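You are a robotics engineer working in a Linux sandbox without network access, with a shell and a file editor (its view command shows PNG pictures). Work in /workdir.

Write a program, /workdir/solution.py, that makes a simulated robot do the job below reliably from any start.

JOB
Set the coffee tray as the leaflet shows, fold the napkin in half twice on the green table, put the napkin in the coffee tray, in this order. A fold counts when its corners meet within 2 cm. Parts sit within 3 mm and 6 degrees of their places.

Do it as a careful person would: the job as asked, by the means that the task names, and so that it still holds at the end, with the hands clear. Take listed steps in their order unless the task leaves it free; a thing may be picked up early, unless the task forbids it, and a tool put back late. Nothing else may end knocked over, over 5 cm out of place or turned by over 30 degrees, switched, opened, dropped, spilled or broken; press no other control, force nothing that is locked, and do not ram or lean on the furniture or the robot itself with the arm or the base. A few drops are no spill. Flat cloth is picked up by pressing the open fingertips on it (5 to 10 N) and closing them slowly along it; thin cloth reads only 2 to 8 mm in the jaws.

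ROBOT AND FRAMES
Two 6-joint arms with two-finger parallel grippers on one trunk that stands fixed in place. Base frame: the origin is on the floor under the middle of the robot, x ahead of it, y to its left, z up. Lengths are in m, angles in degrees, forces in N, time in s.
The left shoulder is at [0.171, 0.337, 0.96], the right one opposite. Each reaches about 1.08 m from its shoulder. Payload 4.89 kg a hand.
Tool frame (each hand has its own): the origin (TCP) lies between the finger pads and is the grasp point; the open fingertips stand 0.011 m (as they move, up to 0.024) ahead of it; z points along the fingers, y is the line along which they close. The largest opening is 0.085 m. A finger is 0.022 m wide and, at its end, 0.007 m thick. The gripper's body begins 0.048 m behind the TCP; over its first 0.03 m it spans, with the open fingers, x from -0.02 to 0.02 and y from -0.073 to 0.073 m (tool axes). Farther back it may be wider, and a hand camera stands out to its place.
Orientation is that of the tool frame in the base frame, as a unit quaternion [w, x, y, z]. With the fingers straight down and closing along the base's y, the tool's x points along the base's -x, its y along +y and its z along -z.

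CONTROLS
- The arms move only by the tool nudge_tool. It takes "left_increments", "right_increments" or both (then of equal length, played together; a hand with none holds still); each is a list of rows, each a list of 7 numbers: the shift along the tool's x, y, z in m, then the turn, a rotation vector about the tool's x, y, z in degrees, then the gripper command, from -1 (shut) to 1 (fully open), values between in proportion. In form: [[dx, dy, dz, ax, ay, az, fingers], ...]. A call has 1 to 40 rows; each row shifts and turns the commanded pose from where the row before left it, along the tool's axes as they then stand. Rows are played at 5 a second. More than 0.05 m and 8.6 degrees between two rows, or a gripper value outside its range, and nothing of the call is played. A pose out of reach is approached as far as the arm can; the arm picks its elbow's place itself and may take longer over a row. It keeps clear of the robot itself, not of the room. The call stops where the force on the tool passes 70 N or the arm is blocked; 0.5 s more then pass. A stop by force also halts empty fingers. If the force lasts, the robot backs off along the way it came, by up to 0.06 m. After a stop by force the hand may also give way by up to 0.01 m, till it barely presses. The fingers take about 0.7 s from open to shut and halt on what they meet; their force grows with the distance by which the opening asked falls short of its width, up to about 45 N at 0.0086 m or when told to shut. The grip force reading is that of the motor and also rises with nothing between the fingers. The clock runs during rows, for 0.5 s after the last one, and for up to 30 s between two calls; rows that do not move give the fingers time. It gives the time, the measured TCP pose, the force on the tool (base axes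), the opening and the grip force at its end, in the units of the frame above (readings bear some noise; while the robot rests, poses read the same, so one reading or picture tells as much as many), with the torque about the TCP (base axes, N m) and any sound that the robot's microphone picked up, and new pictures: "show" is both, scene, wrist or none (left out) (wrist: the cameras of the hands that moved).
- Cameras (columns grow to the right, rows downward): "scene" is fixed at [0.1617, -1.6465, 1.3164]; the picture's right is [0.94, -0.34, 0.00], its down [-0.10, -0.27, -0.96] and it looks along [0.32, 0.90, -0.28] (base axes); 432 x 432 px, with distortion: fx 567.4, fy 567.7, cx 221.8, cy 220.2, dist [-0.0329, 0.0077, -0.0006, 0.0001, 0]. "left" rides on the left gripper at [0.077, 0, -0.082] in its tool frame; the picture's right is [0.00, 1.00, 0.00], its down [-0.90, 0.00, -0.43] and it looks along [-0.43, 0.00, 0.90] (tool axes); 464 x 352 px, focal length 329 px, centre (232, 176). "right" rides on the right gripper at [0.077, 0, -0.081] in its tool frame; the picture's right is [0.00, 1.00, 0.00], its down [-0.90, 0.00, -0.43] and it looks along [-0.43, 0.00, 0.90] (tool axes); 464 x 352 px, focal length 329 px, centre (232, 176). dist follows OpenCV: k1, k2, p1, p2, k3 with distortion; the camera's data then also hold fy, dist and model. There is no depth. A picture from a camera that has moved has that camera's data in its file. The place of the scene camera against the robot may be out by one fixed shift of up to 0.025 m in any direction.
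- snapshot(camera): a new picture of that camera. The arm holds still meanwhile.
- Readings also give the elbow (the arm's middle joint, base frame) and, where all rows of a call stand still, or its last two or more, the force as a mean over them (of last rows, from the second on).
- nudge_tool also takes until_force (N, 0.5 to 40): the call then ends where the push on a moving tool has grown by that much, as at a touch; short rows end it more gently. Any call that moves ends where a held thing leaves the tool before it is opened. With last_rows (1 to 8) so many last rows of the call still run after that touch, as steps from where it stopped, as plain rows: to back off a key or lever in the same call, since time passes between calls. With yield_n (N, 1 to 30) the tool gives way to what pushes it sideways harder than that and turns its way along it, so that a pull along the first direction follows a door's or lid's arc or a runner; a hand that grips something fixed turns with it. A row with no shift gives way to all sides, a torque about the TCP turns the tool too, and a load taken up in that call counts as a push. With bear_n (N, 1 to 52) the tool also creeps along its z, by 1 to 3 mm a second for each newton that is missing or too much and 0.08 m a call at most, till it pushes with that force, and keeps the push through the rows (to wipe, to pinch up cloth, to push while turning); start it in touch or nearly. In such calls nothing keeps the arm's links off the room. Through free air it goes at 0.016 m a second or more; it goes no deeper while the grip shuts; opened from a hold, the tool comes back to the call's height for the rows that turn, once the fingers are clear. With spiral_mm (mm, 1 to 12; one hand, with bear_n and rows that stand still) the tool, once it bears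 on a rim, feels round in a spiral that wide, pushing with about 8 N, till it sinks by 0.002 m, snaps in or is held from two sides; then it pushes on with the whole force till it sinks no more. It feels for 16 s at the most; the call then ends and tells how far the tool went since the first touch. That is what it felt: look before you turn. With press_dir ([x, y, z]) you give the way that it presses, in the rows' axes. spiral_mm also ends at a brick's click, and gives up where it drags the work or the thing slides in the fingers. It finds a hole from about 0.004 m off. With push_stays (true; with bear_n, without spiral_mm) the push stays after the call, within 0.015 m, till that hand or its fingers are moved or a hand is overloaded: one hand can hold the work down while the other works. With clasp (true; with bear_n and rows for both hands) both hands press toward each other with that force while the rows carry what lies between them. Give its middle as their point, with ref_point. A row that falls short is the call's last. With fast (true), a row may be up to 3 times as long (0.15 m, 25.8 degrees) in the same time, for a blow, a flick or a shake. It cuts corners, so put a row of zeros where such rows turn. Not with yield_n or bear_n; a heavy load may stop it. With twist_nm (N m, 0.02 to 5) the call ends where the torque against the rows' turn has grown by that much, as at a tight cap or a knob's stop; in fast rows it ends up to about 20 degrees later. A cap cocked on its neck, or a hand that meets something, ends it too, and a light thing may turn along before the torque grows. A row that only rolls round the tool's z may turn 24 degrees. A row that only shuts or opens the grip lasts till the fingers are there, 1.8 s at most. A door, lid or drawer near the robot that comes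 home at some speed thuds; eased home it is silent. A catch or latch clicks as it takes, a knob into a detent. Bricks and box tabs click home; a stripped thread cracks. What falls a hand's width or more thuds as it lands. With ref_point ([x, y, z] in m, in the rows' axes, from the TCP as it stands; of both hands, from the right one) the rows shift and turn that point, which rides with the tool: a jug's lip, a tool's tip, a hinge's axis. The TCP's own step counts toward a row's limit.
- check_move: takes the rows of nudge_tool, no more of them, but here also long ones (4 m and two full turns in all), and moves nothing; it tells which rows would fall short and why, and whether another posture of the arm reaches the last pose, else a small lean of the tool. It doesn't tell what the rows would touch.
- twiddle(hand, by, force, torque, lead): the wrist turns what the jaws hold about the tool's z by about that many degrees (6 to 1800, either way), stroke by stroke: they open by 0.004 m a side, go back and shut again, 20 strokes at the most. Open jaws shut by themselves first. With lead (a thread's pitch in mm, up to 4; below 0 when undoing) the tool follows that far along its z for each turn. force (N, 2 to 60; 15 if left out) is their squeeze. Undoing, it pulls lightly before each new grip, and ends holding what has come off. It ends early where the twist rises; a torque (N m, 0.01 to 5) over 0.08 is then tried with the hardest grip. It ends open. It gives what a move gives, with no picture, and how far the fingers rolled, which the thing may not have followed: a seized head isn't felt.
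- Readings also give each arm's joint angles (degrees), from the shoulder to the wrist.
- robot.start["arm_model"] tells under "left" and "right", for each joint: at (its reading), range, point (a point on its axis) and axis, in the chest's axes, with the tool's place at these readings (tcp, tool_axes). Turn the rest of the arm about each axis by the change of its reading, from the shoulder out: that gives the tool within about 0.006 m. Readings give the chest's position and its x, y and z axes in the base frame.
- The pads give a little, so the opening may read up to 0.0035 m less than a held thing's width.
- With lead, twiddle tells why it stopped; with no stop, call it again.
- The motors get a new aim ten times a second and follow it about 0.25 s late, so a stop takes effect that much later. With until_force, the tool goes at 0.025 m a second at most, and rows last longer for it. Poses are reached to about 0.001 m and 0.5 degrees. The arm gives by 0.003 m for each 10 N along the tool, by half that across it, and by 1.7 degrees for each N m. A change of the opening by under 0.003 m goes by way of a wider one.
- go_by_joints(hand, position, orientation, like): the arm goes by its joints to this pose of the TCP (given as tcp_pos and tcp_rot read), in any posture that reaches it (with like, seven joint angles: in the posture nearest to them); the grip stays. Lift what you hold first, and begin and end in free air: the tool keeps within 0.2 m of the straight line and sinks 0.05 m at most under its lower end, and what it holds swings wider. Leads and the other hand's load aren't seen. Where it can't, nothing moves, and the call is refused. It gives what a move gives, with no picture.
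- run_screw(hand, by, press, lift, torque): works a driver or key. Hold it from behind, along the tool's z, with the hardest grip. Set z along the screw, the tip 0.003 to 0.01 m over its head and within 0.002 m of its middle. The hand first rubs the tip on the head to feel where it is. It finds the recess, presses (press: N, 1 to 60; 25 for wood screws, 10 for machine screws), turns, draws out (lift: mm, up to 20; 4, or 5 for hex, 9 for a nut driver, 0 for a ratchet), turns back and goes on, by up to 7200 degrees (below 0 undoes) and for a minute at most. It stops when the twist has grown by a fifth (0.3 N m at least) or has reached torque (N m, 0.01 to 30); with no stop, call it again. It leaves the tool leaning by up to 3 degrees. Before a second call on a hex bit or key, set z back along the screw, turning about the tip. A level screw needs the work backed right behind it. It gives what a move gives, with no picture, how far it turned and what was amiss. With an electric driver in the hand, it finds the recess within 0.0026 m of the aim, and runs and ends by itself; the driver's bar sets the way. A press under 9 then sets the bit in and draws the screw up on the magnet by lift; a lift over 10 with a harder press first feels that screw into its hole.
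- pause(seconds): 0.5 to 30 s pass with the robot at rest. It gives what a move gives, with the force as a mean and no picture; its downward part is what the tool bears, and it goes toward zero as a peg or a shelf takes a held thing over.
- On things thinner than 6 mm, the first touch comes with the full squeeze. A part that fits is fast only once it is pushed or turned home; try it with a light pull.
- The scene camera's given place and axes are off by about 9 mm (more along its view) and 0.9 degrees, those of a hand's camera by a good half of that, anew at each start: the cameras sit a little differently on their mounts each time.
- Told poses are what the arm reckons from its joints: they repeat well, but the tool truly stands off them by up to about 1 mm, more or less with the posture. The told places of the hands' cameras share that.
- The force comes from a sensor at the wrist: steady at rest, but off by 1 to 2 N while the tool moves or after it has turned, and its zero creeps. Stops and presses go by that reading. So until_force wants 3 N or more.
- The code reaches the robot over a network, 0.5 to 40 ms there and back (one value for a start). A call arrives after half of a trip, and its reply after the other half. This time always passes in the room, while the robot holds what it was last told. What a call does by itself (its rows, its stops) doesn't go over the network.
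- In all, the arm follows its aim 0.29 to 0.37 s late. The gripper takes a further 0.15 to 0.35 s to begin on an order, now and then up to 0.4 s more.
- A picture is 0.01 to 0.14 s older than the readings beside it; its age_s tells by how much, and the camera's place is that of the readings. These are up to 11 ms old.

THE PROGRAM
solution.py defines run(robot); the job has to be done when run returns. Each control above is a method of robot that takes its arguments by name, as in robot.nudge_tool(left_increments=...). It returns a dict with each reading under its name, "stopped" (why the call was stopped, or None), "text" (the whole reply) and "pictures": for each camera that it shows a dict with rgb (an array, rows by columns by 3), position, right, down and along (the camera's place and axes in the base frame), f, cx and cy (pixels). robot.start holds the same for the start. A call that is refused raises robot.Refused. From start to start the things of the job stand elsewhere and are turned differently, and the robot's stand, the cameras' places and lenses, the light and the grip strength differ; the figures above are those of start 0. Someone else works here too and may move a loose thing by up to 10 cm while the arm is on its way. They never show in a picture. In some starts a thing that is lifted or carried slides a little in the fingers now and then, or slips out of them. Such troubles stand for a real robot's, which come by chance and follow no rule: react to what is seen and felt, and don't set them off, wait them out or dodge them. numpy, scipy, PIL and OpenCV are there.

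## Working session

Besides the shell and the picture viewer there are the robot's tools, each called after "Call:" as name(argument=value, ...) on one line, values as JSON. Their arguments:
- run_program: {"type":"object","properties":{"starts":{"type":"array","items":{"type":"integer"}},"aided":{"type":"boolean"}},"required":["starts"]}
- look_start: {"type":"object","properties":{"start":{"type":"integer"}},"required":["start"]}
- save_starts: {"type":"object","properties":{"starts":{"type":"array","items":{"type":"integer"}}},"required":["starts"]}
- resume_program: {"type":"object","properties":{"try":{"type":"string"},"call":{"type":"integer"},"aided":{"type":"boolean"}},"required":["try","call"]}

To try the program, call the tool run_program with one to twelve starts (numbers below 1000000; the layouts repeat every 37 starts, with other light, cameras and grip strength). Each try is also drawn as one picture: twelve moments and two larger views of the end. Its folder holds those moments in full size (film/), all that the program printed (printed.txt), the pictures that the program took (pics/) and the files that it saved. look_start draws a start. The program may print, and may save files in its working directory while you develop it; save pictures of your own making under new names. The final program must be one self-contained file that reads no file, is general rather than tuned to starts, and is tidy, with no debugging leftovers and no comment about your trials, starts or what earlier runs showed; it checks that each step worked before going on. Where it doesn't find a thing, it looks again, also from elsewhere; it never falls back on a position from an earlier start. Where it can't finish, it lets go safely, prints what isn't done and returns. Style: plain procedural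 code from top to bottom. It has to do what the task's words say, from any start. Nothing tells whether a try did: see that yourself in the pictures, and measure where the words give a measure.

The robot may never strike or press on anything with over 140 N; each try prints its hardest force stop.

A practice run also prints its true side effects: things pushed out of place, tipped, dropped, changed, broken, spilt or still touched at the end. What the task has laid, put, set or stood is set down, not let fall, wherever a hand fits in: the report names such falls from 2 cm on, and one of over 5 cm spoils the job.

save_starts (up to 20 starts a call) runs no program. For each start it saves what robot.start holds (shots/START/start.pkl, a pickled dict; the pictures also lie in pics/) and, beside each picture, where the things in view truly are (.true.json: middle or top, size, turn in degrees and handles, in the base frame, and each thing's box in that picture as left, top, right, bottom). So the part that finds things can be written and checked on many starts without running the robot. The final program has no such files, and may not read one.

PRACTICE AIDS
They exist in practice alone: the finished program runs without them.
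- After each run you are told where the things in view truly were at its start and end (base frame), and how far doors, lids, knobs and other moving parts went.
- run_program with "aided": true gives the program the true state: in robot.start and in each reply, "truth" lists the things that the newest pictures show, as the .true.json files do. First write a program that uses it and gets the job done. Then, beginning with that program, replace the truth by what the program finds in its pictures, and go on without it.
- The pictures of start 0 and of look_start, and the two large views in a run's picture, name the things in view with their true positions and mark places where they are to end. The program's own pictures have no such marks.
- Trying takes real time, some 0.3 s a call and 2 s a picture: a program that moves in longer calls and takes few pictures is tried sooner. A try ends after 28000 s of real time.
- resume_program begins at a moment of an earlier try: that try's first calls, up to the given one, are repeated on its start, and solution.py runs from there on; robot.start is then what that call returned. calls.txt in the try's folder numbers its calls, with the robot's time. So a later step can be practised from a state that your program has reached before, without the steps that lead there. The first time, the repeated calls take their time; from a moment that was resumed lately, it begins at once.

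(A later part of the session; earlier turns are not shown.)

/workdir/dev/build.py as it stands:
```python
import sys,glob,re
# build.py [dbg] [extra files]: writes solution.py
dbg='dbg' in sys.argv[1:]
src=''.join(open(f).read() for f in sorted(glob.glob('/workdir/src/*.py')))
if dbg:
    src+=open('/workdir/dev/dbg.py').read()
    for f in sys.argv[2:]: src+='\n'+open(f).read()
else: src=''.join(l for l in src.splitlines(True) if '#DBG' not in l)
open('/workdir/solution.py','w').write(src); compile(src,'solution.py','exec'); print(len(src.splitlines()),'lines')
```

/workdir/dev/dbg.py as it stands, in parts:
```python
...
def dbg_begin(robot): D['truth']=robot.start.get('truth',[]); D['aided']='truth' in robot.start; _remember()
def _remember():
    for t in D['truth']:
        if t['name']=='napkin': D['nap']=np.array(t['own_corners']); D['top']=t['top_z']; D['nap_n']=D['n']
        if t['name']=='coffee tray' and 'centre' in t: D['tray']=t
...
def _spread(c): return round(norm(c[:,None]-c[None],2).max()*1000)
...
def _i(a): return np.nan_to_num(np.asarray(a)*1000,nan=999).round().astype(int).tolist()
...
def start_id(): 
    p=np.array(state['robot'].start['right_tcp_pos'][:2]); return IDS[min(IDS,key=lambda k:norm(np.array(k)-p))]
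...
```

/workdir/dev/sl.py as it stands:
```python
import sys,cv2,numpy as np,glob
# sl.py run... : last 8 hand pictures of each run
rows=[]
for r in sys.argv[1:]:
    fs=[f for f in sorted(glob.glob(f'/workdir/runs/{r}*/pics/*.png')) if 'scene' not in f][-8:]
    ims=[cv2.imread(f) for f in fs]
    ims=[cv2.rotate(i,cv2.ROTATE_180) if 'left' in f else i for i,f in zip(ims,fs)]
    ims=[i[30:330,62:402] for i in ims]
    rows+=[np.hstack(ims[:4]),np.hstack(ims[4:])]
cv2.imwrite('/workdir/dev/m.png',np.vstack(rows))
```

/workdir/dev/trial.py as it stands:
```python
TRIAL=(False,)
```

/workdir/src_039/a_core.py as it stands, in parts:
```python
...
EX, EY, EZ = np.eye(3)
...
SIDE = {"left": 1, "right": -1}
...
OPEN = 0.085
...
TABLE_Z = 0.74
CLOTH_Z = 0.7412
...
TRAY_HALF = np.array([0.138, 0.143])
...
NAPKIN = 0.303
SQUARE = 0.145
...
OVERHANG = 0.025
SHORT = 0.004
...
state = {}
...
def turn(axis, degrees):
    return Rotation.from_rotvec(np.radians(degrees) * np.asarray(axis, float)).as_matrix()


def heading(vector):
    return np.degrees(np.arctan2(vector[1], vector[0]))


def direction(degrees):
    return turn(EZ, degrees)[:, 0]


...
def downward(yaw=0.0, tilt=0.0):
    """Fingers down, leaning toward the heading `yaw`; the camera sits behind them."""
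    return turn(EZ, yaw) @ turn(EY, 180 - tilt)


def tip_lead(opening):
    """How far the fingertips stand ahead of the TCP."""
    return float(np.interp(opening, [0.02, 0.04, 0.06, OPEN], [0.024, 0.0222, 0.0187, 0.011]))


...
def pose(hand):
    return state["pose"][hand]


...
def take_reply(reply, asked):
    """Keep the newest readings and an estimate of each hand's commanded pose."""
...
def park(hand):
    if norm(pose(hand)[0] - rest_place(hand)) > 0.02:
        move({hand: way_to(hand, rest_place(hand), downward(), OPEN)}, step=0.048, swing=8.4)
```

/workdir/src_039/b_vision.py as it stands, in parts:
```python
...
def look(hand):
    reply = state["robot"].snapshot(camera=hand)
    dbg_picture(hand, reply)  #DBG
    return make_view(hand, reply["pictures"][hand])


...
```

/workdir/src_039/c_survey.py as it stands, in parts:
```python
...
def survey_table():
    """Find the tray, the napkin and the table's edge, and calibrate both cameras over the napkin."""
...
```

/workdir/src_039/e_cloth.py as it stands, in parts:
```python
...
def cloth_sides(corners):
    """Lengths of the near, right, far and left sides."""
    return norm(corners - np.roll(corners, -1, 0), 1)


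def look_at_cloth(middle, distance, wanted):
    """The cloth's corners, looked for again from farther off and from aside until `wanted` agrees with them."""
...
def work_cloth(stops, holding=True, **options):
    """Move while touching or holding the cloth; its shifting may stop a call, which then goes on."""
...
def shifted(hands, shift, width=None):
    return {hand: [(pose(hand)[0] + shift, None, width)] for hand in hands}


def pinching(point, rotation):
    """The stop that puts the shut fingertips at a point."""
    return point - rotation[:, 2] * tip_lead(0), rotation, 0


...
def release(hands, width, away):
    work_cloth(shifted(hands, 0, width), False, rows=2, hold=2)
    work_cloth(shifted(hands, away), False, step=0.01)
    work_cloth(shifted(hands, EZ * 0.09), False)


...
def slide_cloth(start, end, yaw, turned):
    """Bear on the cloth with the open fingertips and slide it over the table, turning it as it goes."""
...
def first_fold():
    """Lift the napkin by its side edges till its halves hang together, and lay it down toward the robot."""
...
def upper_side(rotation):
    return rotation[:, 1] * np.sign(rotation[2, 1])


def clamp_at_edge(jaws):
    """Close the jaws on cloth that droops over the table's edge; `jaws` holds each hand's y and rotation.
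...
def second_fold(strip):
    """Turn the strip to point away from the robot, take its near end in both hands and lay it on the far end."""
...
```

View /workdir/dev/m.png

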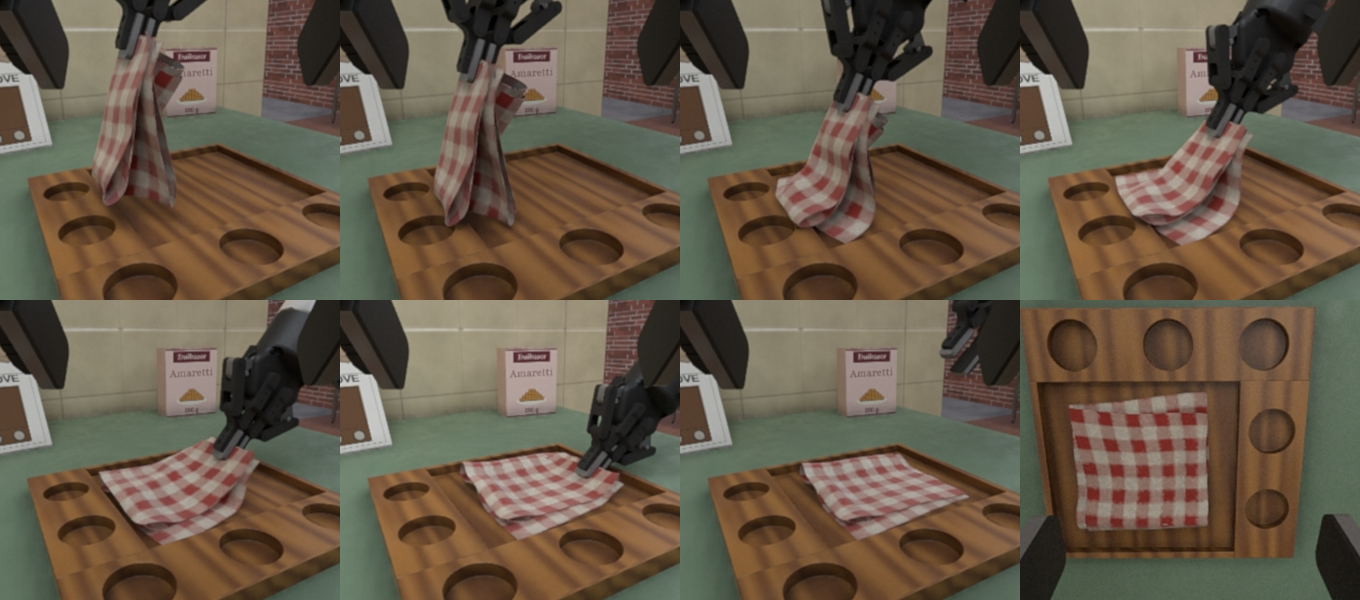

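```bash
cd /workdir && echo "TRIAL=(True,-0.02)" > dev/trial.py; python dev/build.py dbg dev/x_lay.py dev/trial.py
```

```text
1612 lines
```

Call:
resume_program(try="038_start8", call=79, aided=true)

```text
start 8: the program ran to its end; ended at 239 s after 45 calls; force stops 0; side effects: none; picture: runs/041_start8/film.png
truly, at the start (base frame, m): coffee beaker middle [0.812, 0.334, 0.768], turned -34.0 degrees; coffee beaker middle [0.683, 0.328, 0.768], turned -173.0 degrees; coffee beaker middle [0.693, 0.544, 0.768], turned -128.0 degrees; sugar pot middle [0.693, 0.249, 0.763], turned -133.0 degrees; sugar pot lid middle [0.818, 0.474, 0.755], turned -40.0 degrees; milk carafe middle [0.743, 0.424, 0.783], turned -176.0 degrees; napkin middle [0.827, 0.038, 0.74], its own corners [[0.671, 0.195, 0.741], [0.67, -0.107, 0.741], [0.974, -0.113, 0.741], [0.974, 0.189, 0.741]], 100% lying open; green table top [0.985, 0.03, 0.74], turned -90.0 degrees; coffee tray top [0.841, -0.311, 0.746], turned -90.0 degrees; coffee tray middle [0.81, -0.28, 0.749], turned -90.0 degrees
truly, at the end (base frame, m): napkin middle [0.85, -0.314, 0.75], its own corners [[0.922, -0.382, 0.749], [0.917, -0.387, 0.747], [0.917, -0.391, 0.748], [0.919, -0.383, 0.748]], 28% lying open; green table top [0.985, 0.03, 0.74], turned -90.0 degrees; coffee tray top [0.841, -0.311, 0.746], turned -90.0 degrees; coffee tray middle [0.81, -0.28, 0.749], turned -90.0 degrees
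```

```bash
cd /workdir && grep RES runs/041*/log.txt | cut -c1-200; python dev/sl.py 041
```

```text
RES cloth #2 ([[62, 155], [70, -5], [214, -16], [216, 141]], [160, 145, 157, 154]) true ([[208, 139, 3], [209, 135, 1], [213, 134, 1], [208, 136, 2]], 7, 0.774)
RES bear [0.7665 0.0687 0.755 ] [1.2, -1.5, 3.9]
RES cloth #9 ([[8, 118], [5, -36], [158, -34], [163, 115]], [155, 153, 149, 155]) true ([[6, 110, 3], [11, 111, 1], [12, 116, 2], [9, 110, 2]], 9, 0.77)
RES bear [0.7089 0.041  0.755 ] [0.1, -2.3, 4.9]
RES cloth #17 ([[5, 94], [5, -61], [128, -71], [122, 87]], [155, 124, 158, 118]) true ([[-21, -65, 1], [-21, -58, -7], [-25, -59, -8], [-22, -61, 1]], 12, 0.769)
RES at edge [5.0, -1.6, 0.0] -4.0
RES clamp [0.0036] [[2.1, -4.9, 3.2]]
RES hang #27 [[73, 57, 158], [54, 43, 157], [57, 43, 162], [69, 52, 161]] 24 0.92 
RES low #29 [[74, 59, 138], [57, 45, 138], [59, 44, 142], [70, 54, 141]] 22 0.9 
RES lay #31 [[73, 23, 104], [55, 11, 102], [57, 9, 106], [71, 20, 107]] 22 0.869 
RES lay #33 [[73, -10, 71], [46, -25, 65], [66, -19, 77], [71, -13, 74]] 31 0.837 
RES lay #35 [[76, -41, 40], [65, -50, 36], [71, -49, 44], [75, -42, 40]] 15 0.804 
RES lay #37 [[79, -68, 14], [72, -76, 9], [75, -77, 16], [78, -70, 15]] 12 0.772 
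RES free #42 [[81, -72, 3], [76, -77, 1], [76, -81, 2], [78, -73, 2]] 10 0.769 
RES in tray #45 [[81, -72, 3], [76, -77, 1], [76, -81, 2], [78, -73, 2]] 10 0.769 
```

View /workdir/dev/m.png

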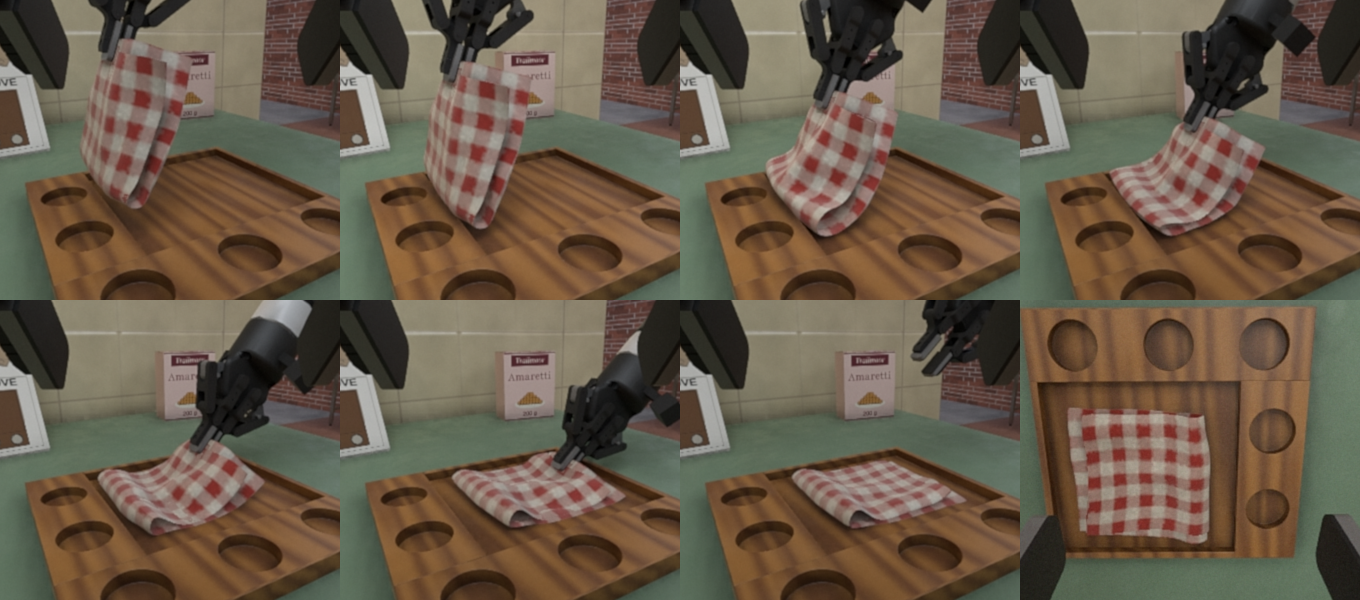

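```bash
cd /workdir && cat > dev/x_cyc.py <<'E'
def tru():
    r=state['robot'].snapshot(camera='scene'); D['n']+=1; D['truth']=r.get('truth',[]); _remember()
    if D['nap_n']!=D['n']: look('right')
    t=[t for t in D['truth'] if t['name']=='napkin']
    return D['nap'].copy(),(t[0] if t else {})
def align(y):
    goal = np.array([state["edge"] - OVERHANG + SQUARE / 2, y, CLOTH_Z])
    for _ in range(4):
        corners = look_at_cloth(goal + EX * 0.02, 0.36, lambda found: abs(cloth_sides(found)[2] - NAPKIN / 2) < 0.04)
        far = corners[2:].mean(0)
        yaw = heading(corners[2] + corners[3] - corners[0] - corners[1])
        middle = far - direction(yaw) * SQUARE / 2
        if abs(middle[0] - goal[0]) < 0.006 and abs(middle[1] - y) < 0.04 and abs(yaw) < 6: return corners
        slide_cloth(middle, goal - EX * 0.001, yaw, -yaw)
    raise RuntimeError('align')
def cycle(y,aside,drag=0.135):
    corners=align(y); c0,_=tru()
    free = corners[2:, 0].mean() - state["edge"] + SHORT
    park("left")
    clamp_at_edge({"right": (corners[:2, 1].mean() + aside, downward(0, 70) @ turn(EZ, 90))})
    start = pose("right")[0] + pose("right")[1][:, 2] * tip_lead(0)
    def tips(point, yaw, tilt):
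        return pinching(point, downward(yaw, tilt) @ turn(EZ, 90))
    quarter = np.radians(np.linspace(5, 90, 16))
    work_cloth({"right": [tips(start + [0.7 * free * (1 - np.cos(angle)), 0, (free + 0.02) * np.sin(angle)],
                               0, 70 - 50 * angle / quarter[-1]) for angle in quarter]})
    work_cloth(shifted(["right"], EZ * 0.05), step=0.025, hold=2)
    def over(before, z, tilt):
        return tips(np.array([state['edge']+.045+before,y+aside,z]), 0, tilt)
    work_cloth({"right": [over(drag, TABLE_Z + free + 0.05, 20)]}, step=0.02, hold=2)
    work_cloth({"right": [over(drag, TABLE_Z + free + 0.005, 20)]}, step=0.02, hold=2)
    S=[tru()[0]]
    for part in np.split(np.linspace(0.95, 0, 20),[10,14]):
        work_cloth({"right": [over(drag * share, TABLE_Z + 0.011 + (free - 0.006) * share, 47 - 27 * share) for share in part]}, hold=1)
        if part[-1]>0: S.append(tru()[0])
    rotation = pose("right")[1]
    work_cloth(shifted(["right"], upper_side(rotation) * 0.008, 0.02), False, rows=3)
    release(["right"], 0.02, -rotation[:, 2] * 0.05)
    c=look_at_cloth(np.array([state['edge']+.1,y]),.32,lambda f:True)
    t=[t for t in D['truth'] if t['name']=='napkin'][0]
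    inward=[_i(np.ptp(s[:,1])) for s in [c0]+S+[D['nap']]]
    dbg('RES CYC aside',aside,'#%d'%D['n'],'y-spread',inward,'spread',_spread(D['nap']),'sides',_i(cloth_sides(c)),'z',t['centre'][2],'yaw',round(heading(c[2]+c[3]-c[0]-c[1])))
    yaw=heading(c[2]+c[3]-c[0]-c[1])
    slide_cloth(c.mean(0),np.array([state["edge"] - OVERHANG + SQUARE / 2-.002, y, CLOTH_Z]),yaw,-yaw)
def run(robot):
    state.update(robot=robot, pose={}, green={}, loose=[], placed=[], grip={hand: OPEN for hand in SIDE}, mount={hand: np.zeros(6) for hand in SIDE})
    take_reply(robot.start, {}); dbg_begin(robot)
    try:
        survey_table()
        c=second_fold(first_fold())
        ends,asides=PLAN[start_id()]
        y=state["tray"][1] + TRAY_HALF[1] + 0.15
        goal = np.array([state["edge"] - OVERHANG + SQUARE / 2-.002, y, CLOTH_Z])
        for k in range(1+ends):
            middle, yaw = c.mean(0), heading(c[0] + c[3] - c[1] - c[2]) - 90
            to=goal+(ends-k)*np.array([.04,.02,0])
            slide_cloth(middle,to,yaw-45,90-yaw)
            if k<ends: c=look_at_cloth(to,.32,lambda f:True)
        for a in asides: cycle(y,a)
    except Exception as e:
        import traceback; dbg('RES ERR',repr(e),[l.strip() for l in traceback.format_exc().splitlines() if 'File' in l])
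E
cat > dev/trial.py <<'E'
PLAN={33:(0,[.026,.04,.026,.04,.026,.05]),15:(1,[-.035,-.05,-.02,-.035,-.05,-.02]),35:(1,[-.05,-.035,-.02,-.05,-.035,-.02]),17:(1,[-.035,-.02,-.05,-.035,-.02,-.05])}
E
python dev/build.py dbg dev/x_cyc.py dev/trial.py
```

```text
1620 lines
```

Call:
run_program(starts=[33,15,35,17], aided=true)

```text
start 33: the program ran to its end; ended at 483 s after 259 calls; force stops 0; side effects: none; picture: runs/042_start33/film.png
truly, at the start (base frame, m): coffee beaker middle [0.676, 0.286, 0.768], turned 74.0 degrees; coffee beaker middle [0.874, 0.332, 0.768], turned -41.0 degrees; coffee beaker middle [0.764, 0.352, 0.768], turned 71.0 degrees; sugar pot middle [0.699, 0.202, 0.763], turned -147.0 degrees; sugar pot lid middle [0.795, 0.464, 0.755], turned -139.0 degrees; milk carafe middle [0.844, 0.214, 0.783], turned 21.0 degrees; napkin middle [0.779, -0.012, 0.74], its own corners [[0.609, 0.131, 0.741], [0.636, -0.17, 0.741], [0.939, -0.149, 0.741], [0.912, 0.152, 0.741]], 100% lying open; green table top [0.935, -0.02, 0.74], turned -90.0 degrees; coffee tray top [0.791, -0.361, 0.746], turned -90.0 degrees; coffee tray middle [0.76, -0.33, 0.749], turned -90.0 degrees
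truly, at the end (base frame, m): coffee beaker middle [0.676, 0.286, 0.768], turned 74.0 degrees; sugar pot middle [0.699, 0.202, 0.763], turned -147.0 degrees; napkin middle [0.626, -0.041, 0.746], its own corners [[0.56, 0.017, 0.743], [0.55, 0.027, 0.732], [0.55, 0.023, 0.74], [0.576, 0.027, 0.742]], 27% lying open; green table top [0.935, -0.02, 0.74], turned -90.0 degrees; coffee tray top [0.791, -0.361, 0.746], turned -90.0 degrees; coffee tray middle [0.76, -0.33, 0.749], turned -90.0 degrees

start 15: the program ran to its end; ended at 524 s after 274 calls; force stops 0; side effects: none; picture: runs/042_start15/film.png
truly, at the start (base frame, m): coffee beaker middle [0.759, 0.24, 0.768], turned -17.0 degrees; coffee beaker middle [0.628, 0.317, 0.768], turned 89.0 degrees; coffee beaker middle [0.709, 0.477, 0.768], turned -53.0 degrees; sugar pot middle [1.004, 0.287, 0.763], turned 30.0 degrees; sugar pot lid middle [0.64, 0.219, 0.755], turned -126.0 degrees; milk carafe middle [0.743, 0.387, 0.783], turned -102.0 degrees; napkin middle [0.765, 0.018, 0.74], its own corners [[0.607, 0.173, 0.741], [0.61, -0.129, 0.741], [0.914, -0.131, 0.741], [0.91, 0.171, 0.741]], 100% lying open; green table top [0.935, -0.02, 0.74], turned -90.0 degrees; coffee tray middle [0.76, -0.33, 0.749], turned -90.0 degrees
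truly, at the end (base frame, m): coffee beaker middle [0.759, 0.24, 0.768], turned -17.0 degrees; coffee beaker middle [0.628, 0.317, 0.768], turned 89.0 degrees; coffee beaker middle [0.709, 0.477, 0.768], turned -53.0 degrees; sugar pot middle [1.004, 0.287, 0.763], turned 30.0 degrees; sugar pot lid middle [0.64, 0.219, 0.755], turned -126.0 degrees; milk carafe middle [0.743, 0.387, 0.783], turned -102.0 degrees; napkin middle [0.616, -0.042, 0.748], its own corners [[0.553, -0.11, 0.736], [0.54, -0.078, 0.735], [0.537, -0.08, 0.734], [0.546, -0.096, 0.737]], 23% lying open; green table top [0.935, -0.02, 0.74], turned -90.0 degrees; coffee tray middle [0.76, -0.33, 0.749], turned -90.0 degrees; leaflet middle [1.059, -0.103, 0.873], turned -91.0 degrees

start 35: the program ran to its end; ended at 512 s after 276 calls; force stops 0; side effects: none; picture: runs/042_start35/film.png
truly, at the start (base frame, m): coffee beaker middle [0.846, 0.482, 0.768], turned 68.0 degrees; coffee beaker middle [0.655, 0.262, 0.768], turned 122.0 degrees; coffee beaker middle [0.671, 0.372, 0.768], turned -148.0 degrees; sugar pot middle [0.79, 0.296, 0.763], turned 24.0 degrees; sugar pot lid middle [0.885, 0.241, 0.755], turned 13.0 degrees; milk carafe middle [0.659, 0.518, 0.783], turned 39.0 degrees; napkin middle [0.83, 0.024, 0.74], its own corners [[0.653, 0.158, 0.741], [0.696, -0.141, 0.741], [0.997, -0.105, 0.741], [0.955, 0.194, 0.741]], 100% lying open; green table top [0.935, -0.02, 0.74], turned -90.0 degrees; coffee tray top [0.791, -0.361, 0.746], turned -90.0 degrees; coffee tray middle [0.76, -0.33, 0.749], turned -90.0 degrees
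truly, at the end (base frame, m): coffee beaker middle [0.846, 0.482, 0.768], turned 68.0 degrees; coffee beaker middle [0.655, 0.262, 0.768], turned 122.0 degrees; coffee beaker middle [0.671, 0.372, 0.768], turned -148.0 degrees; sugar pot middle [0.79, 0.296, 0.763], turned 24.0 degrees; sugar pot lid middle [0.885, 0.241, 0.755], turned 13.0 degrees; milk carafe middle [0.659, 0.518, 0.783], turned 39.0 degrees; napkin middle [0.614, -0.039, 0.747], its own corners [[0.558, -0.108, 0.737], [0.536, -0.076, 0.733], [0.532, -0.076, 0.734], [0.547, -0.091, 0.737]], 23% lying open; green table top [0.935, -0.02, 0.74], turned -90.0 degrees; coffee tray top [0.791, -0.361, 0.746], turned -90.0 degrees; coffee tray middle [0.76, -0.33, 0.749], turned -90.0 degrees

start 17: the program ran to its end; ended at 515 s after 272 calls; force stops 0; side effects: none; picture: runs/042_start17/film.png
truly, at the start (base frame, m): coffee beaker middle [0.673, 0.361, 0.768], turned 173.0 degrees; coffee beaker middle [0.914, 0.311, 0.768], turned -24.0 degrees; coffee beaker middle [0.779, 0.413, 0.768], turned 6.0 degrees; sugar pot middle [0.791, 0.557, 0.763], turned -179.0 degrees; sugar pot lid middle [0.697, 0.588, 0.755], turned -37.0 degrees; milk carafe middle [0.781, 0.331, 0.783], turned 75.0 degrees; napkin middle [0.787, 0.087, 0.74], its own corners [[0.627, 0.241, 0.741], [0.633, -0.061, 0.741], [0.937, -0.061, 0.741], [0.931, 0.241, 0.741]], 100% lying open; green table top [0.935, 0.08, 0.74], turned -90.0 degrees; coffee tray top [0.791, -0.261, 0.746], turned -90.0 degrees; coffee tray middle [0.76, -0.23, 0.749], turned -90.0 degrees
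truly, at the end (base frame, m): coffee beaker middle [0.673, 0.361, 0.768], turned 173.0 degrees; coffee beaker middle [0.914, 0.311, 0.768], turned -24.0 degrees; coffee beaker middle [0.779, 0.413, 0.768], turned 6.0 degrees; sugar pot middle [0.791, 0.557, 0.763], turned -179.0 degrees; sugar pot lid middle [0.697, 0.588, 0.755], turned -37.0 degrees; milk carafe middle [0.781, 0.331, 0.783], turned 75.0 degrees; napkin middle [0.618, 0.057, 0.748], its own corners [[0.56, -0.009, 0.741], [0.541, 0.007, 0.733], [0.541, 0.007, 0.735], [0.549, 0.007, 0.741]], 24% lying open; green table top [0.935, 0.08, 0.74], turned -90.0 degrees; coffee tray top [0.791, -0.261, 0.746], turned -90.0 degrees; coffee tray middle [0.76, -0.23, 0.749], turned -90.0 degrees
```

```bash
cd /workdir && grep -H "RES CYC\|RES ERR" runs/042*/log.txt | cut -c10-260
```

```text
start15/log.txt:RES CYC aside -0.035 #112 y-spread [6, 11, 11, 12, 7] spread 8 sides [153, 151, 159, 152] z 0.743 yaw -4
start15/log.txt:RES CYC aside -0.05 #140 y-spread [7, 7, 7, 7, 9] spread 11 sides [145, 154, 151, 125] z 0.748 yaw -6
start15/log.txt:RES CYC aside -0.02 #168 y-spread [10, 11, 12, 11, 11] spread 13 sides [154, 149, 150, 126] z 0.747 yaw -1
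start15/log.txt:RES CYC aside -0.035 #203 y-spread [14, 15, 15, 15, 17] spread 18 sides [155, 144, 152, 124] z 0.747 yaw -2
start15/log.txt:RES CYC aside -0.05 #240 y-spread [18, 19, 18, 18, 24] spread 26 sides [119, 145, 156, 124] z 0.751 yaw 2
start15/log.txt:RES CYC aside -0.02 #269 y-spread [28, 30, 30, 30, 32] spread 33 sides [155, 139, 153, 115] z 0.749 yaw -8
start17/log.txt:RES CYC aside -0.035 #113 y-spread [6, 9, 9, 13, 8] spread 9 sides [156, 150, 159, 152] z 0.743 yaw -3
start17/log.txt:RES CYC aside -0.02 #141 y-spread [9, 30, 29, 16, 9] spread 12 sides [156, 149, 158, 152] z 0.743 yaw 0
start17/log.txt:RES CYC aside -0.05 #169 y-spread [9, 10, 10, 10, 10] spread 11 sides [150, 149, 156, 129] z 0.746 yaw -8
start17/log.txt:RES CYC aside -0.035 #204 y-spread [10, 11, 11, 13, 11] spread 16 sides [150, 151, 156, 126] z 0.746 yaw -1
start17/log.txt:RES CYC aside -0.02 #239 y-spread [12, 12, 12, 13, 13] spread 22 sides [147, 156, 158, 125] z 0.747 yaw 1
start17/log.txt:RES CYC aside -0.05 #267 y-spread [13, 14, 14, 14, 16] spread 24 sides [135, 156, 155, 115] z 0.748 yaw -1
start33/log.txt:RES CYC aside 0.026 #114 y-spread [4, 4, 4, 4, 4] spread 6 sides [150, 160, 151, 153] z 0.743 yaw 0
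start33/log.txt:RES CYC aside 0.04 #142 y-spread [3, 4, 4, 4, 3] spread 11 sides [148, 160, 156, 152] z 0.743 yaw 5
start33/log.txt:RES CYC aside 0.026 #170 y-spread [3, 3, 4, 4, 3] spread 14 sides [146, 158, 160, 150] z 0.743 yaw 4
start33/log.txt:RES CYC aside 0.04 #198 y-spread [4, 4, 3, 2, 3] spread 21 sides [99, 150, 154, 150] z 0.749 yaw -4
start33/log.txt:RES CYC aside 0.026 #226 y-spread [8, 6, 7, 7, 8] spread 26 sides [122, 152, 160, 147] z 0.746 yaw 5
start33/log.txt:RES CYC aside 0.05 #254 y-spread [9, 9, 9, 8, 11] spread 28 sides [126, 150, 163, 144] z 0.746 yaw 9
start35/log.txt:RES CYC aside -0.05 #114 y-spread [5, 5, 5, 5, 5] spread 11 sides [149, 151, 155, 125] z 0.746 yaw -6
start35/log.txt:RES CYC aside -0.035 #142 y-spread [6, 6, 6, 6, 8] spread 16 sides [149, 152, 155, 126] z 0.746 yaw -2
start35/log.txt:RES CYC aside -0.02 #170 y-spread [9, 9, 9, 9, 9] spread 19 sides [151, 154, 154, 126] z 0.746 yaw -2
start35/log.txt:RES CYC aside -0.05 #198 y-spread [11, 12, 12, 12, 20] spread 30 sides [127, 156, 155, 116] z 0.748 yaw -1
start35/log.txt:RES CYC aside -0.035 #235 y-spread [21, 22, 22, 22, 25] spread 33 sides [146, 136, 156, 111] z 0.749 yaw -1
start35/log.txt:RES CYC aside -0.02 #271 y-spread [26, 27, 27, 28, 27] spread 40 sides [150, 133, 156, 107] z 0.748 yaw 2
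```

```bash
cd /workdir && ls && ls dev runs | head -100 && wc -l src/*.py && cat src/e_cloth.py
```

```text
dev
pics
runs
shots
solution.py
src
src_031
src_036
src_039
start0
dev:
build.py
cal.py
cases.py
crop.py
dbg.py
ds.pkl
fall.py
ids.txt
lib0.py
lib1.py
lib2.py
lib3.py
m.png
m2.png
meas.py
mont.py
mounts020.pkl
off.py
pd.pkl
pv.py
r19.pkl
resume.txt
sheet.py
sheet0.png
sheet1.png
sheet2.png
show.sh
sl.py
solution_037.py
solution_039.py
src_v1
t1.py
t10.py
t11.py
t12.py
t13.py
t14.py
t15.py
t16.py
t17.py
t18.py
t19.py
t2.py
t20.py
t21.py
t22.py
t23.py
t3.py
t30.py
t31.py
t32.py
t33.py
t34.py
t35.py
t36.py
t37.py
t38.py
t39.py
t4.py
t5.py
t6.py
t7.py
t8.py
t9.py
trial.py
u.py
x_clamp.py
x_clamp2.py
x_cloth.py
x_cyc.py
x_drop.py
x_fall.py
x_fall2.py
x_lay.py
x_pinch.py
x_slip.py

runs:
002_start1
004_start0
005_start6
006_start11
006_start6
007_start12
007_start15
007_start27
007_start6
008_start10
008_start12
008_start14
008_start16
008_start24
008_start26
009_start11
009_start15
009_start27
009_start30
009_start4
009_start6
  271 src/a_core.py
  362 src/b_vision.py
  111 src/c_survey.py
  305 src/d_parts.py
   85 src/d_right.py
  310 src/e_cloth.py
   55 src/z_main.py
 1499 total


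# -------------------------------------------------------------- the napkin

def cloth_corners(views, middle, from_x=0.0):
    """Corners of the cloth that lies about a place, beyond `from_x`: near left, near right, far right, far left.

    A corner that is hidden or out of view is NaN.
    """
    plan = grid(middle, 0.25, CLOTH_Z, 0.001)
    mask = cloth_mask(views, plan) & (plan[..., 0] > max(from_x, state["edge"] + 0.004))
    if mask.sum() < 3000:
        return None
    contours = cv2.findContours(mask.astype(np.uint8), cv2.RETR_EXTERNAL, cv2.CHAIN_APPROX_NONE)[0]
    columns, rows = max(contours, key=len)[:, 0].T
    rim = plan[rows, columns, :2]
    middle, yaw, sides = box_around(rim)
    axes = turn(EZ, yaw)[:2, :2]
    corners = []
    for signs in np.array([(-1, 1), (-1, -1), (1, -1), (1, 1)]):
        inward = sides / 2 - (rim - middle) @ axes * signs
        inward = inward[(inward < np.minimum(0.08, sides / 2 + 0.01)).all(1)]
        if not len(inward):
            return None
        tip = inward[inward.sum(1).argmin()]
        lines = []
        for k in (0, 1):
            side = inward[inward[:, 1 - k] - tip[1 - k] > abs(inward[:, k] - tip[k]) + 0.004]
            lines.append(np.polyfit(side[:, 1 - k], side[:, k], 1) if len(side) > 15 else (0, tip[k]))
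        meeting = np.linalg.solve([[1, -lines[0][0]], [-lines[1][0], 1]], [lines[0][1], lines[1][1]])
        corner = at_height(middle + axes @ ((sides / 2 - meeting) * signs), CLOTH_Z)
        corners.append(corner if mosaic(views, "red", corner + 0.006 * RING[None])[1].min() > 0.5 else corner * np.nan)
    return np.array(corners)


def cloth_sides(corners):
    """Lengths of the near, right, far and left sides."""
    return norm(corners - np.roll(corners, -1, 0), 1)


def look_at_cloth(middle, distance, wanted):
    """The cloth's corners, looked for again from farther off and from aside until `wanted` agrees with them."""
    hand = "right" if middle[1] < 0.1 else "left"
    park(OTHER[hand])
    views = []
    for farther, yaw in ((0, 0), (0.1, 0), (0, 40)):
        views.append(look_at(hand, at_height(middle, CLOTH_Z) + 0.02 * EX, distance + farther, -SIDE[hand] * yaw, -20))
        corners = cloth_corners(views, middle)
        dbg_cloth(corners)  #DBG
        if corners is not None and not np.isnan(corners).any() and wanted(corners):
            return corners
        box = napkin_box(views)
        middle = middle if box is None else box[0]
    return None


def work_cloth(stops, holding=True, **options):
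    """Move while touching or holding the cloth; its shifting may stop a call, which then goes on."""
    paths = route(stops, **options)
    for _ in range(6):
        stopped = play(paths)
        if holding and min(opening(hand) for hand in paths) < 0.0007:
            raise RuntimeError("the napkin slipped from the fingers")
        if not stopped:
            return
        if "held thing" not in stopped:
            break
        hand, (position, rotation) = next((hand, pose(hand)) for hand in paths)
        reached = np.argmin([norm(goal - position) + 0.05 * norm(aim - rotation) for goal, aim, _ in paths[hand]])
        paths = {hand: path[reached + 1:] or path[-1:] for hand, path in paths.items()}
    raise RuntimeError("a move with the napkin was cut short: " + stopped)


def shifted(hands, shift, width=None):
    return {hand: [(pose(hand)[0] + shift, None, width)] for hand in hands}


def pinching(point, rotation):
    """The stop that puts the shut fingertips at a point."""
    return point - rotation[:, 2] * tip_lead(0), rotation, 0


def joined(stops):
    """One list of stops for each hand from a series of single stops."""
    stops = list(stops)
    return {hand: [stop[hand][0] for stop in stops] for hand in stops[0]}


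def release(hands, width, away):
    work_cloth(shifted(hands, 0, width), False, rows=2, hold=2)
    work_cloth(shifted(hands, away), False, step=0.01)
    work_cloth(shifted(hands, EZ * 0.09), False)


def bearing(hands, force):
    """The reading at which hands that are now in free air will bear with this force; the zero shifts as they turn."""
    return float(max(1, force + np.mean([state["reply"][hand + "_ft_force"][2] for hand in hands])))


def slide_cloth(start, end, yaw, turned):
    """Bear on the cloth with the open fingertips and slide it over the table, turning it as it goes."""
    rotations = [downward(yaw), downward(yaw + 1.015 * turned)]
    spans = {hand: max(stretch(hand, at_height(point, TABLE_Z + 0.02), rotations[0]) for point in (start, end))
             for hand in SIDE}
    hand = "right" if spans["right"] < spans["left"] + 0.1 else "left"
    touching = tips_at(at_height(start, TABLE_Z + 0.008), rotations[0], 0.08)
    park(OTHER[hand])
    move({hand: way_to(hand, touching + EZ * 0.052, rotations[0], 0.08)}, hold=1)
    force = bearing([hand], 6)
    work_cloth({hand: [(touching, None, None)]}, False, step=0.02, hold=1)
    try_move(shifted([hand], 0), rows=8, bear_n=force)
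    dbg("RES bear", pose(hand)[0], state["reply"][hand + "_ft_force"])  #DBG
    work_cloth({hand: [(at_height(end, pose(hand)[0][2]), rotations[1], None)]}, False, step=0.01, swing=5, hold=2)
    work_cloth(shifted([hand], EZ * 0.06), False, step=0.02)


def pinch_up():
    """Press the open fingertips on flat cloth and close them slowly along it; tell whether both hands hold it."""
    force = bearing(SIDE, 6)
    low = TABLE_Z + 0.005 + tip_lead(PINCH)
    move({hand: [(at_height(pose(hand)[0], low), None, None)] for hand in SIDE}, step=0.02, hold=1)
    try_move(shifted(SIDE, 0), rows=5, bear_n=force)
    for _ in range(4):
        state["grip"].update({hand: min(PINCH, opening(hand)) for hand in SIDE})
        rows = max(1, round(max(state["grip"].values()) / 0.005))
        if not try_move(shifted(SIDE, 0, 0), rows=rows, hold=1, bear_n=force):
            break
    try_move(shifted(SIDE, EZ * 0.0025, 0), hold=3)
    try_move(shifted(SIDE, EZ * 0.012, 0), step=0.003, hold=1)
    dbg("RES pinch", [opening(hand) for hand in SIDE])  #DBG
    return all(opening(hand) > 0.001 for hand in SIDE)


def is_spread(corners):
    return abs(cloth_sides(corners) - NAPKIN).max() < 0.025


def take_by_sides():
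    """Pinch up the middle of both side edges, after drawing the napkin nearer if they are out of reach."""
    middle = at_height(state["napkin"][0], CLOTH_Z)
    for _ in range(5):
        corners = look_at_cloth(middle, 0.48, is_spread)
        if corners is None:
            raise RuntimeError("the napkin does not lie spread out")
        middle, ends = corners.mean(0), {"left": corners[[0, 3]].mean(0), "right": corners[[1, 2]].mean(0)}
        yaw = heading(ends["left"] - ends["right"])
        spots = {hand: at_height(ends[hand] - SIDE[hand] * 0.015 * direction(yaw), TRAVEL_Z + 0.02) for hand in SIDE}
        excess = max(stretch(hand, spot, downward()) for hand, spot in spots.items()) - REACH
        if excess > 0:
            slide_cloth(middle - EX * 0.08, middle - EX * (0.1 + excess), 0, 0)
            middle = middle - EX * (0.02 + excess)
            continue
        for hand in sorted(spots, key=lambda hand: norm(pose(hand)[0] - middle)):
            move({hand: way_to(hand, spots[hand], downward(yaw - 90 + SIDE[hand] * 90), PINCH)}, hold=1)
        again = cloth_corners([look(hand) for hand in SIDE], middle)
        dbg_cloth(again)  #DBG
        if again is None or (norm(again - corners, 1) < 0.012).sum() < 2:
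            continue
        if pinch_up():
            return
        move(shifted(SIDE, 0, PINCH), rows=4)
        move(shifted(SIDE, EZ * 0.12))
    raise RuntimeError("the napkin could not be pinched up")


def first_fold():
    """Lift the napkin by its side edges till its halves hang together, and lay it down toward the robot."""
    take_by_sides()
    left, right = (pose(hand)[0] for hand in SIDE)
    y = max((left[1] + right[1]) / 2, state["tray"][1] + TRAY_HALF[1] + 0.18)
    crease = np.array([min(state["edge"] + 0.1, 0.71), y, TABLE_Z + 0.012])

    def held(ahead, up, pitch):
        return {hand: [pinching(crease + [ahead, side * norm(left - right) / 2, up],
                                turn(EY, pitch) @ downward(side * 90))] for hand, side in SIDE.items()}

    work_cloth(shifted(SIDE, EZ * 0.12, 0), step=0.02)
    work_cloth(held(0.18, 0.178, -10), step=0.02, swing=5, hold=4)
    dbg_rel("free", at_height(crease + [.18, 0, 0], .74))  #DBG
    work_cloth(held(0.18, 0.153, -10), step=0.012, hold=2)
    work_cloth(joined(held(0.17 * share, 0.128 * share, 15 * share - 25) for share in np.linspace(1, 0, 19)),
               step=0.012, hold=1)
    release(SIDE, 0.025, np.array([-0.025, 0, 0.05]))
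    strip = look_at_cloth(crease + EX * NAPKIN / 4, 0.36,
                          lambda found: abs(cloth_sides(found) - [NAPKIN, NAPKIN / 2] * 2).max() < 0.025)
    if strip is None:
        raise RuntimeError("the first fold did not come out even")
    return strip


def bring_to_edge(corners, length, y):
    """Give the folded cloth a quarter turn to the left and slide it till its near end juts over the table's edge."""
    goal = np.array([state["edge"] - OVERHANG + length / 2, y, CLOTH_Z])
    middle, yaw = corners.mean(0), heading(corners[0] + corners[3] - corners[1] - corners[2]) - 90
    slide_cloth(middle, goal - EX * 0.002, yaw - (0 if length > NAPKIN * 0.75 else 45), 90 - yaw)
    for _ in range(4):
        corners = look_at_cloth(goal + EX * 0.02, 0.36, lambda found: abs(cloth_sides(found)[2] - NAPKIN / 2) < 0.03)
        if corners is None:
            break
        far = corners[2:].mean(0)
        yaw = heading(corners[2] + corners[3] - corners[0] - corners[1])
        middle = far - direction(yaw) * length / 2
        dbg("RES at edge", _mm(middle - goal), round(yaw, 1))  #DBG
        if abs(middle[0] - goal[0]) < 0.006 and abs(middle[1] - y) < 0.015 and abs(yaw) < (3 if length > 0.2 else 6):
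            return corners
        slide_cloth(middle, goal + EX * 0.003, yaw + 90 * (length > 0.2), -yaw)
    raise RuntimeError("the folded napkin could not be slid to the table's edge")


def upper_side(rotation):
    return rotation[:, 1] * np.sign(rotation[2, 1])


def clamp_at_edge(jaws):
    """Close the jaws on cloth that droops over the table's edge; `jaws` holds each hand's y and rotation.

    The lower finger rises straight up along the edge, so that it lifts the cloth and does not fold it under.
    """
    def lower_tip(back, z, width):
        return {hand: [(np.array([state["edge"] - back, y, z]) + upper_side(rotation) * width / 2
                        - rotation[:, 2] * tip_lead(width), rotation, width)] for hand, (y, rotation) in jaws.items()}

    below = TABLE_Z - 0.036
    for hand, (stop,) in lower_tip(0.07, TABLE_Z + 0.08, 0.08).items():
        move({hand: way_to(hand, *stop)})
    move(lower_tip(0.07, below, 0.08), step=0.025)
    move(lower_tip(0.011, below, 0.08), step=0.015, hold=1)
    widths = np.linspace(0.076, 0, 20)
    backs = np.interp(widths, [0, 0.024, 0.08], [SHORT, 0.009, 0.011])
    heights = np.interp(widths, [0, 0.024, 0.08], [TABLE_Z + 0.004, TABLE_Z + 0.002, below])
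    work_cloth(joined(map(lower_tip, backs, heights, widths)), False, hold=4)
    dbg("RES clamp", [opening(hand) for hand in jaws], [state["reply"][hand + "_ft_force"] for hand in jaws])  #DBG
    if min(opening(hand) for hand in jaws) < 0.001:
        raise RuntimeError("the napkin's edge was missed")


def jaw(hand, pitch):
    """Jaws that close across the strip's end, splayed outward so that both hands fit side by side."""
    return turn(EY, pitch) @ turn(EX, -SIDE[hand] * 16) @ downward(-SIDE[hand] * 90)


def second_fold(strip):
    """Turn the strip to point away from the robot, take its near end in both hands and lay it on the far end."""
    y = max(state["tray"][1] + TRAY_HALF[1] + 0.2, -0.02)
    corners = bring_to_edge(strip, NAPKIN, y)
    edge = state["edge"]
    ys = {"left": corners[0, 1] - 0.022, "right": corners[0, 1] - 0.128}
    clamp_at_edge({hand: (ys[hand], jaw(hand, -58)) for hand in SIDE})

    def tips(hand, x, z, pitch, aside=0.0):
        return pinching(np.array([x, ys[hand] + aside, z]), jaw(hand, pitch))

    radius, apex = NAPKIN / 2 - OVERHANG + SHORT, edge + 0.03
    rise = [(edge - 0.005, TABLE_Z + 0.03, -55), (apex - 0.045, TABLE_Z + 0.9 * radius, -25),
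            (apex, TABLE_Z + radius + 0.012, -5)]
    work_cloth({hand: [tips(hand, *stop) for stop in rise] for hand in SIDE}, step=0.012, swing=5, hold=2)
    far = cloth_corners([look(hand) for hand in SIDE], np.array([apex + 0.1, y]), apex + 0.08)
    dbg_cloth(far)  #DBG
    if far is None or np.isnan(far[3]).any():
        raise RuntimeError("the strip's far end was not seen")
    end, aside = far[3, 0] - OVERHANG - 0.01, corners[3, 1] - corners[0, 1]
    for pitch in (15, 10, 5, 0, -5):
        if all(stretch(hand, *tips(hand, end + 0.03, TABLE_Z + 0.05, pitch, aside)[:2]) < REACH for hand in SIDE):
            break
    dbg("RES apex", "held", 0.021, "end", end, "aside", aside, "pitch", pitch)  #DBG
    arc = []
    for share in np.arange(1, 13) / 12:
        ahead, up = np.sin(share * np.pi / 2), np.cos(share * np.pi / 2)
        bulge = 0.7 + 0.3 / (ahead + up)
        arc.append((apex + (end - apex) * bulge * ahead, TABLE_Z + 0.017 + (radius - 0.005) * bulge * up,
                    -5 + (pitch + 5) * share, aside * share))
    work_cloth({hand: [tips(hand, *stop) for stop in arc] for hand in SIDE}, hold=2)
    release(SIDE, 0.018, np.array([0.024, 0, 0.032]))
    square = look_at_cloth(np.array([end + OVERHANG - NAPKIN / 4, y]), 0.32,
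                           lambda found: abs(cloth_sides(found) - NAPKIN / 2).max() < 0.025)
    if square is None:
        raise RuntimeError("the second fold did not come out even")
    return square


def lay_in_tray(square):
    """Take the folded napkin by its open side, let it hang and lay it into the tray's recess."""
    corners = bring_to_edge(square, SQUARE, state["tray"][1] + TRAY_HALF[1] + 0.15)
    free = corners[2:, 0].mean() - state["edge"] + SHORT
    aside = 0.026
    park("left")
    clamp_at_edge({"right": (corners[:2, 1].mean() + aside, downward(0, 70) @ turn(EZ, 90))})
    start = pose("right")[0] + pose("right")[1][:, 2] * tip_lead(0)

    def tips(point, yaw, tilt):
        return pinching(point, downward(yaw, tilt) @ turn(EZ, 90))

    quarter = np.radians(np.linspace(5, 90, 16))
    work_cloth({"right": [tips(start + [0.7 * free * (1 - np.cos(angle)), 0, (free + 0.02) * np.sin(angle)],
                               0, 70 - 50 * angle / quarter[-1]) for angle in quarter]})
    work_cloth(shifted(["right"], EZ * 0.11), step=0.025, hold=2)

    def over_recess(before, z, tilt):
        return tips(in_tray(RECESS + [-aside, before - 0.053], z), 90 + state["tray"][2], tilt)

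    work_cloth({"right": [over_recess(0.135, TABLE_Z + 0.245, 20)]}, step=0.025, swing=5, hold=3)
    dbg_truth("hang")  #DBG
    work_cloth({"right": [over_recess(0.135, TRAY_FLOOR_Z + free + 0.005, 20)]}, step=0.02, hold=2)
    dbg_side()  #DBG
    work_cloth({"right": [over_recess(0.135 * share, TRAY_FLOOR_Z + 0.011 + (free - 0.006) * share, 47 - 27 * share)
                          for share in np.linspace(0.95, 0, 20)]}, hold=1)
    dbg_truth("laid")  #DBG
    rotation = pose("right")[1]
    work_cloth(shifted(["right"], upper_side(rotation) * 0.008, 0.02), False, rows=3)
    release(["right"], 0.02, -rotation[:, 2] * 0.05)
```

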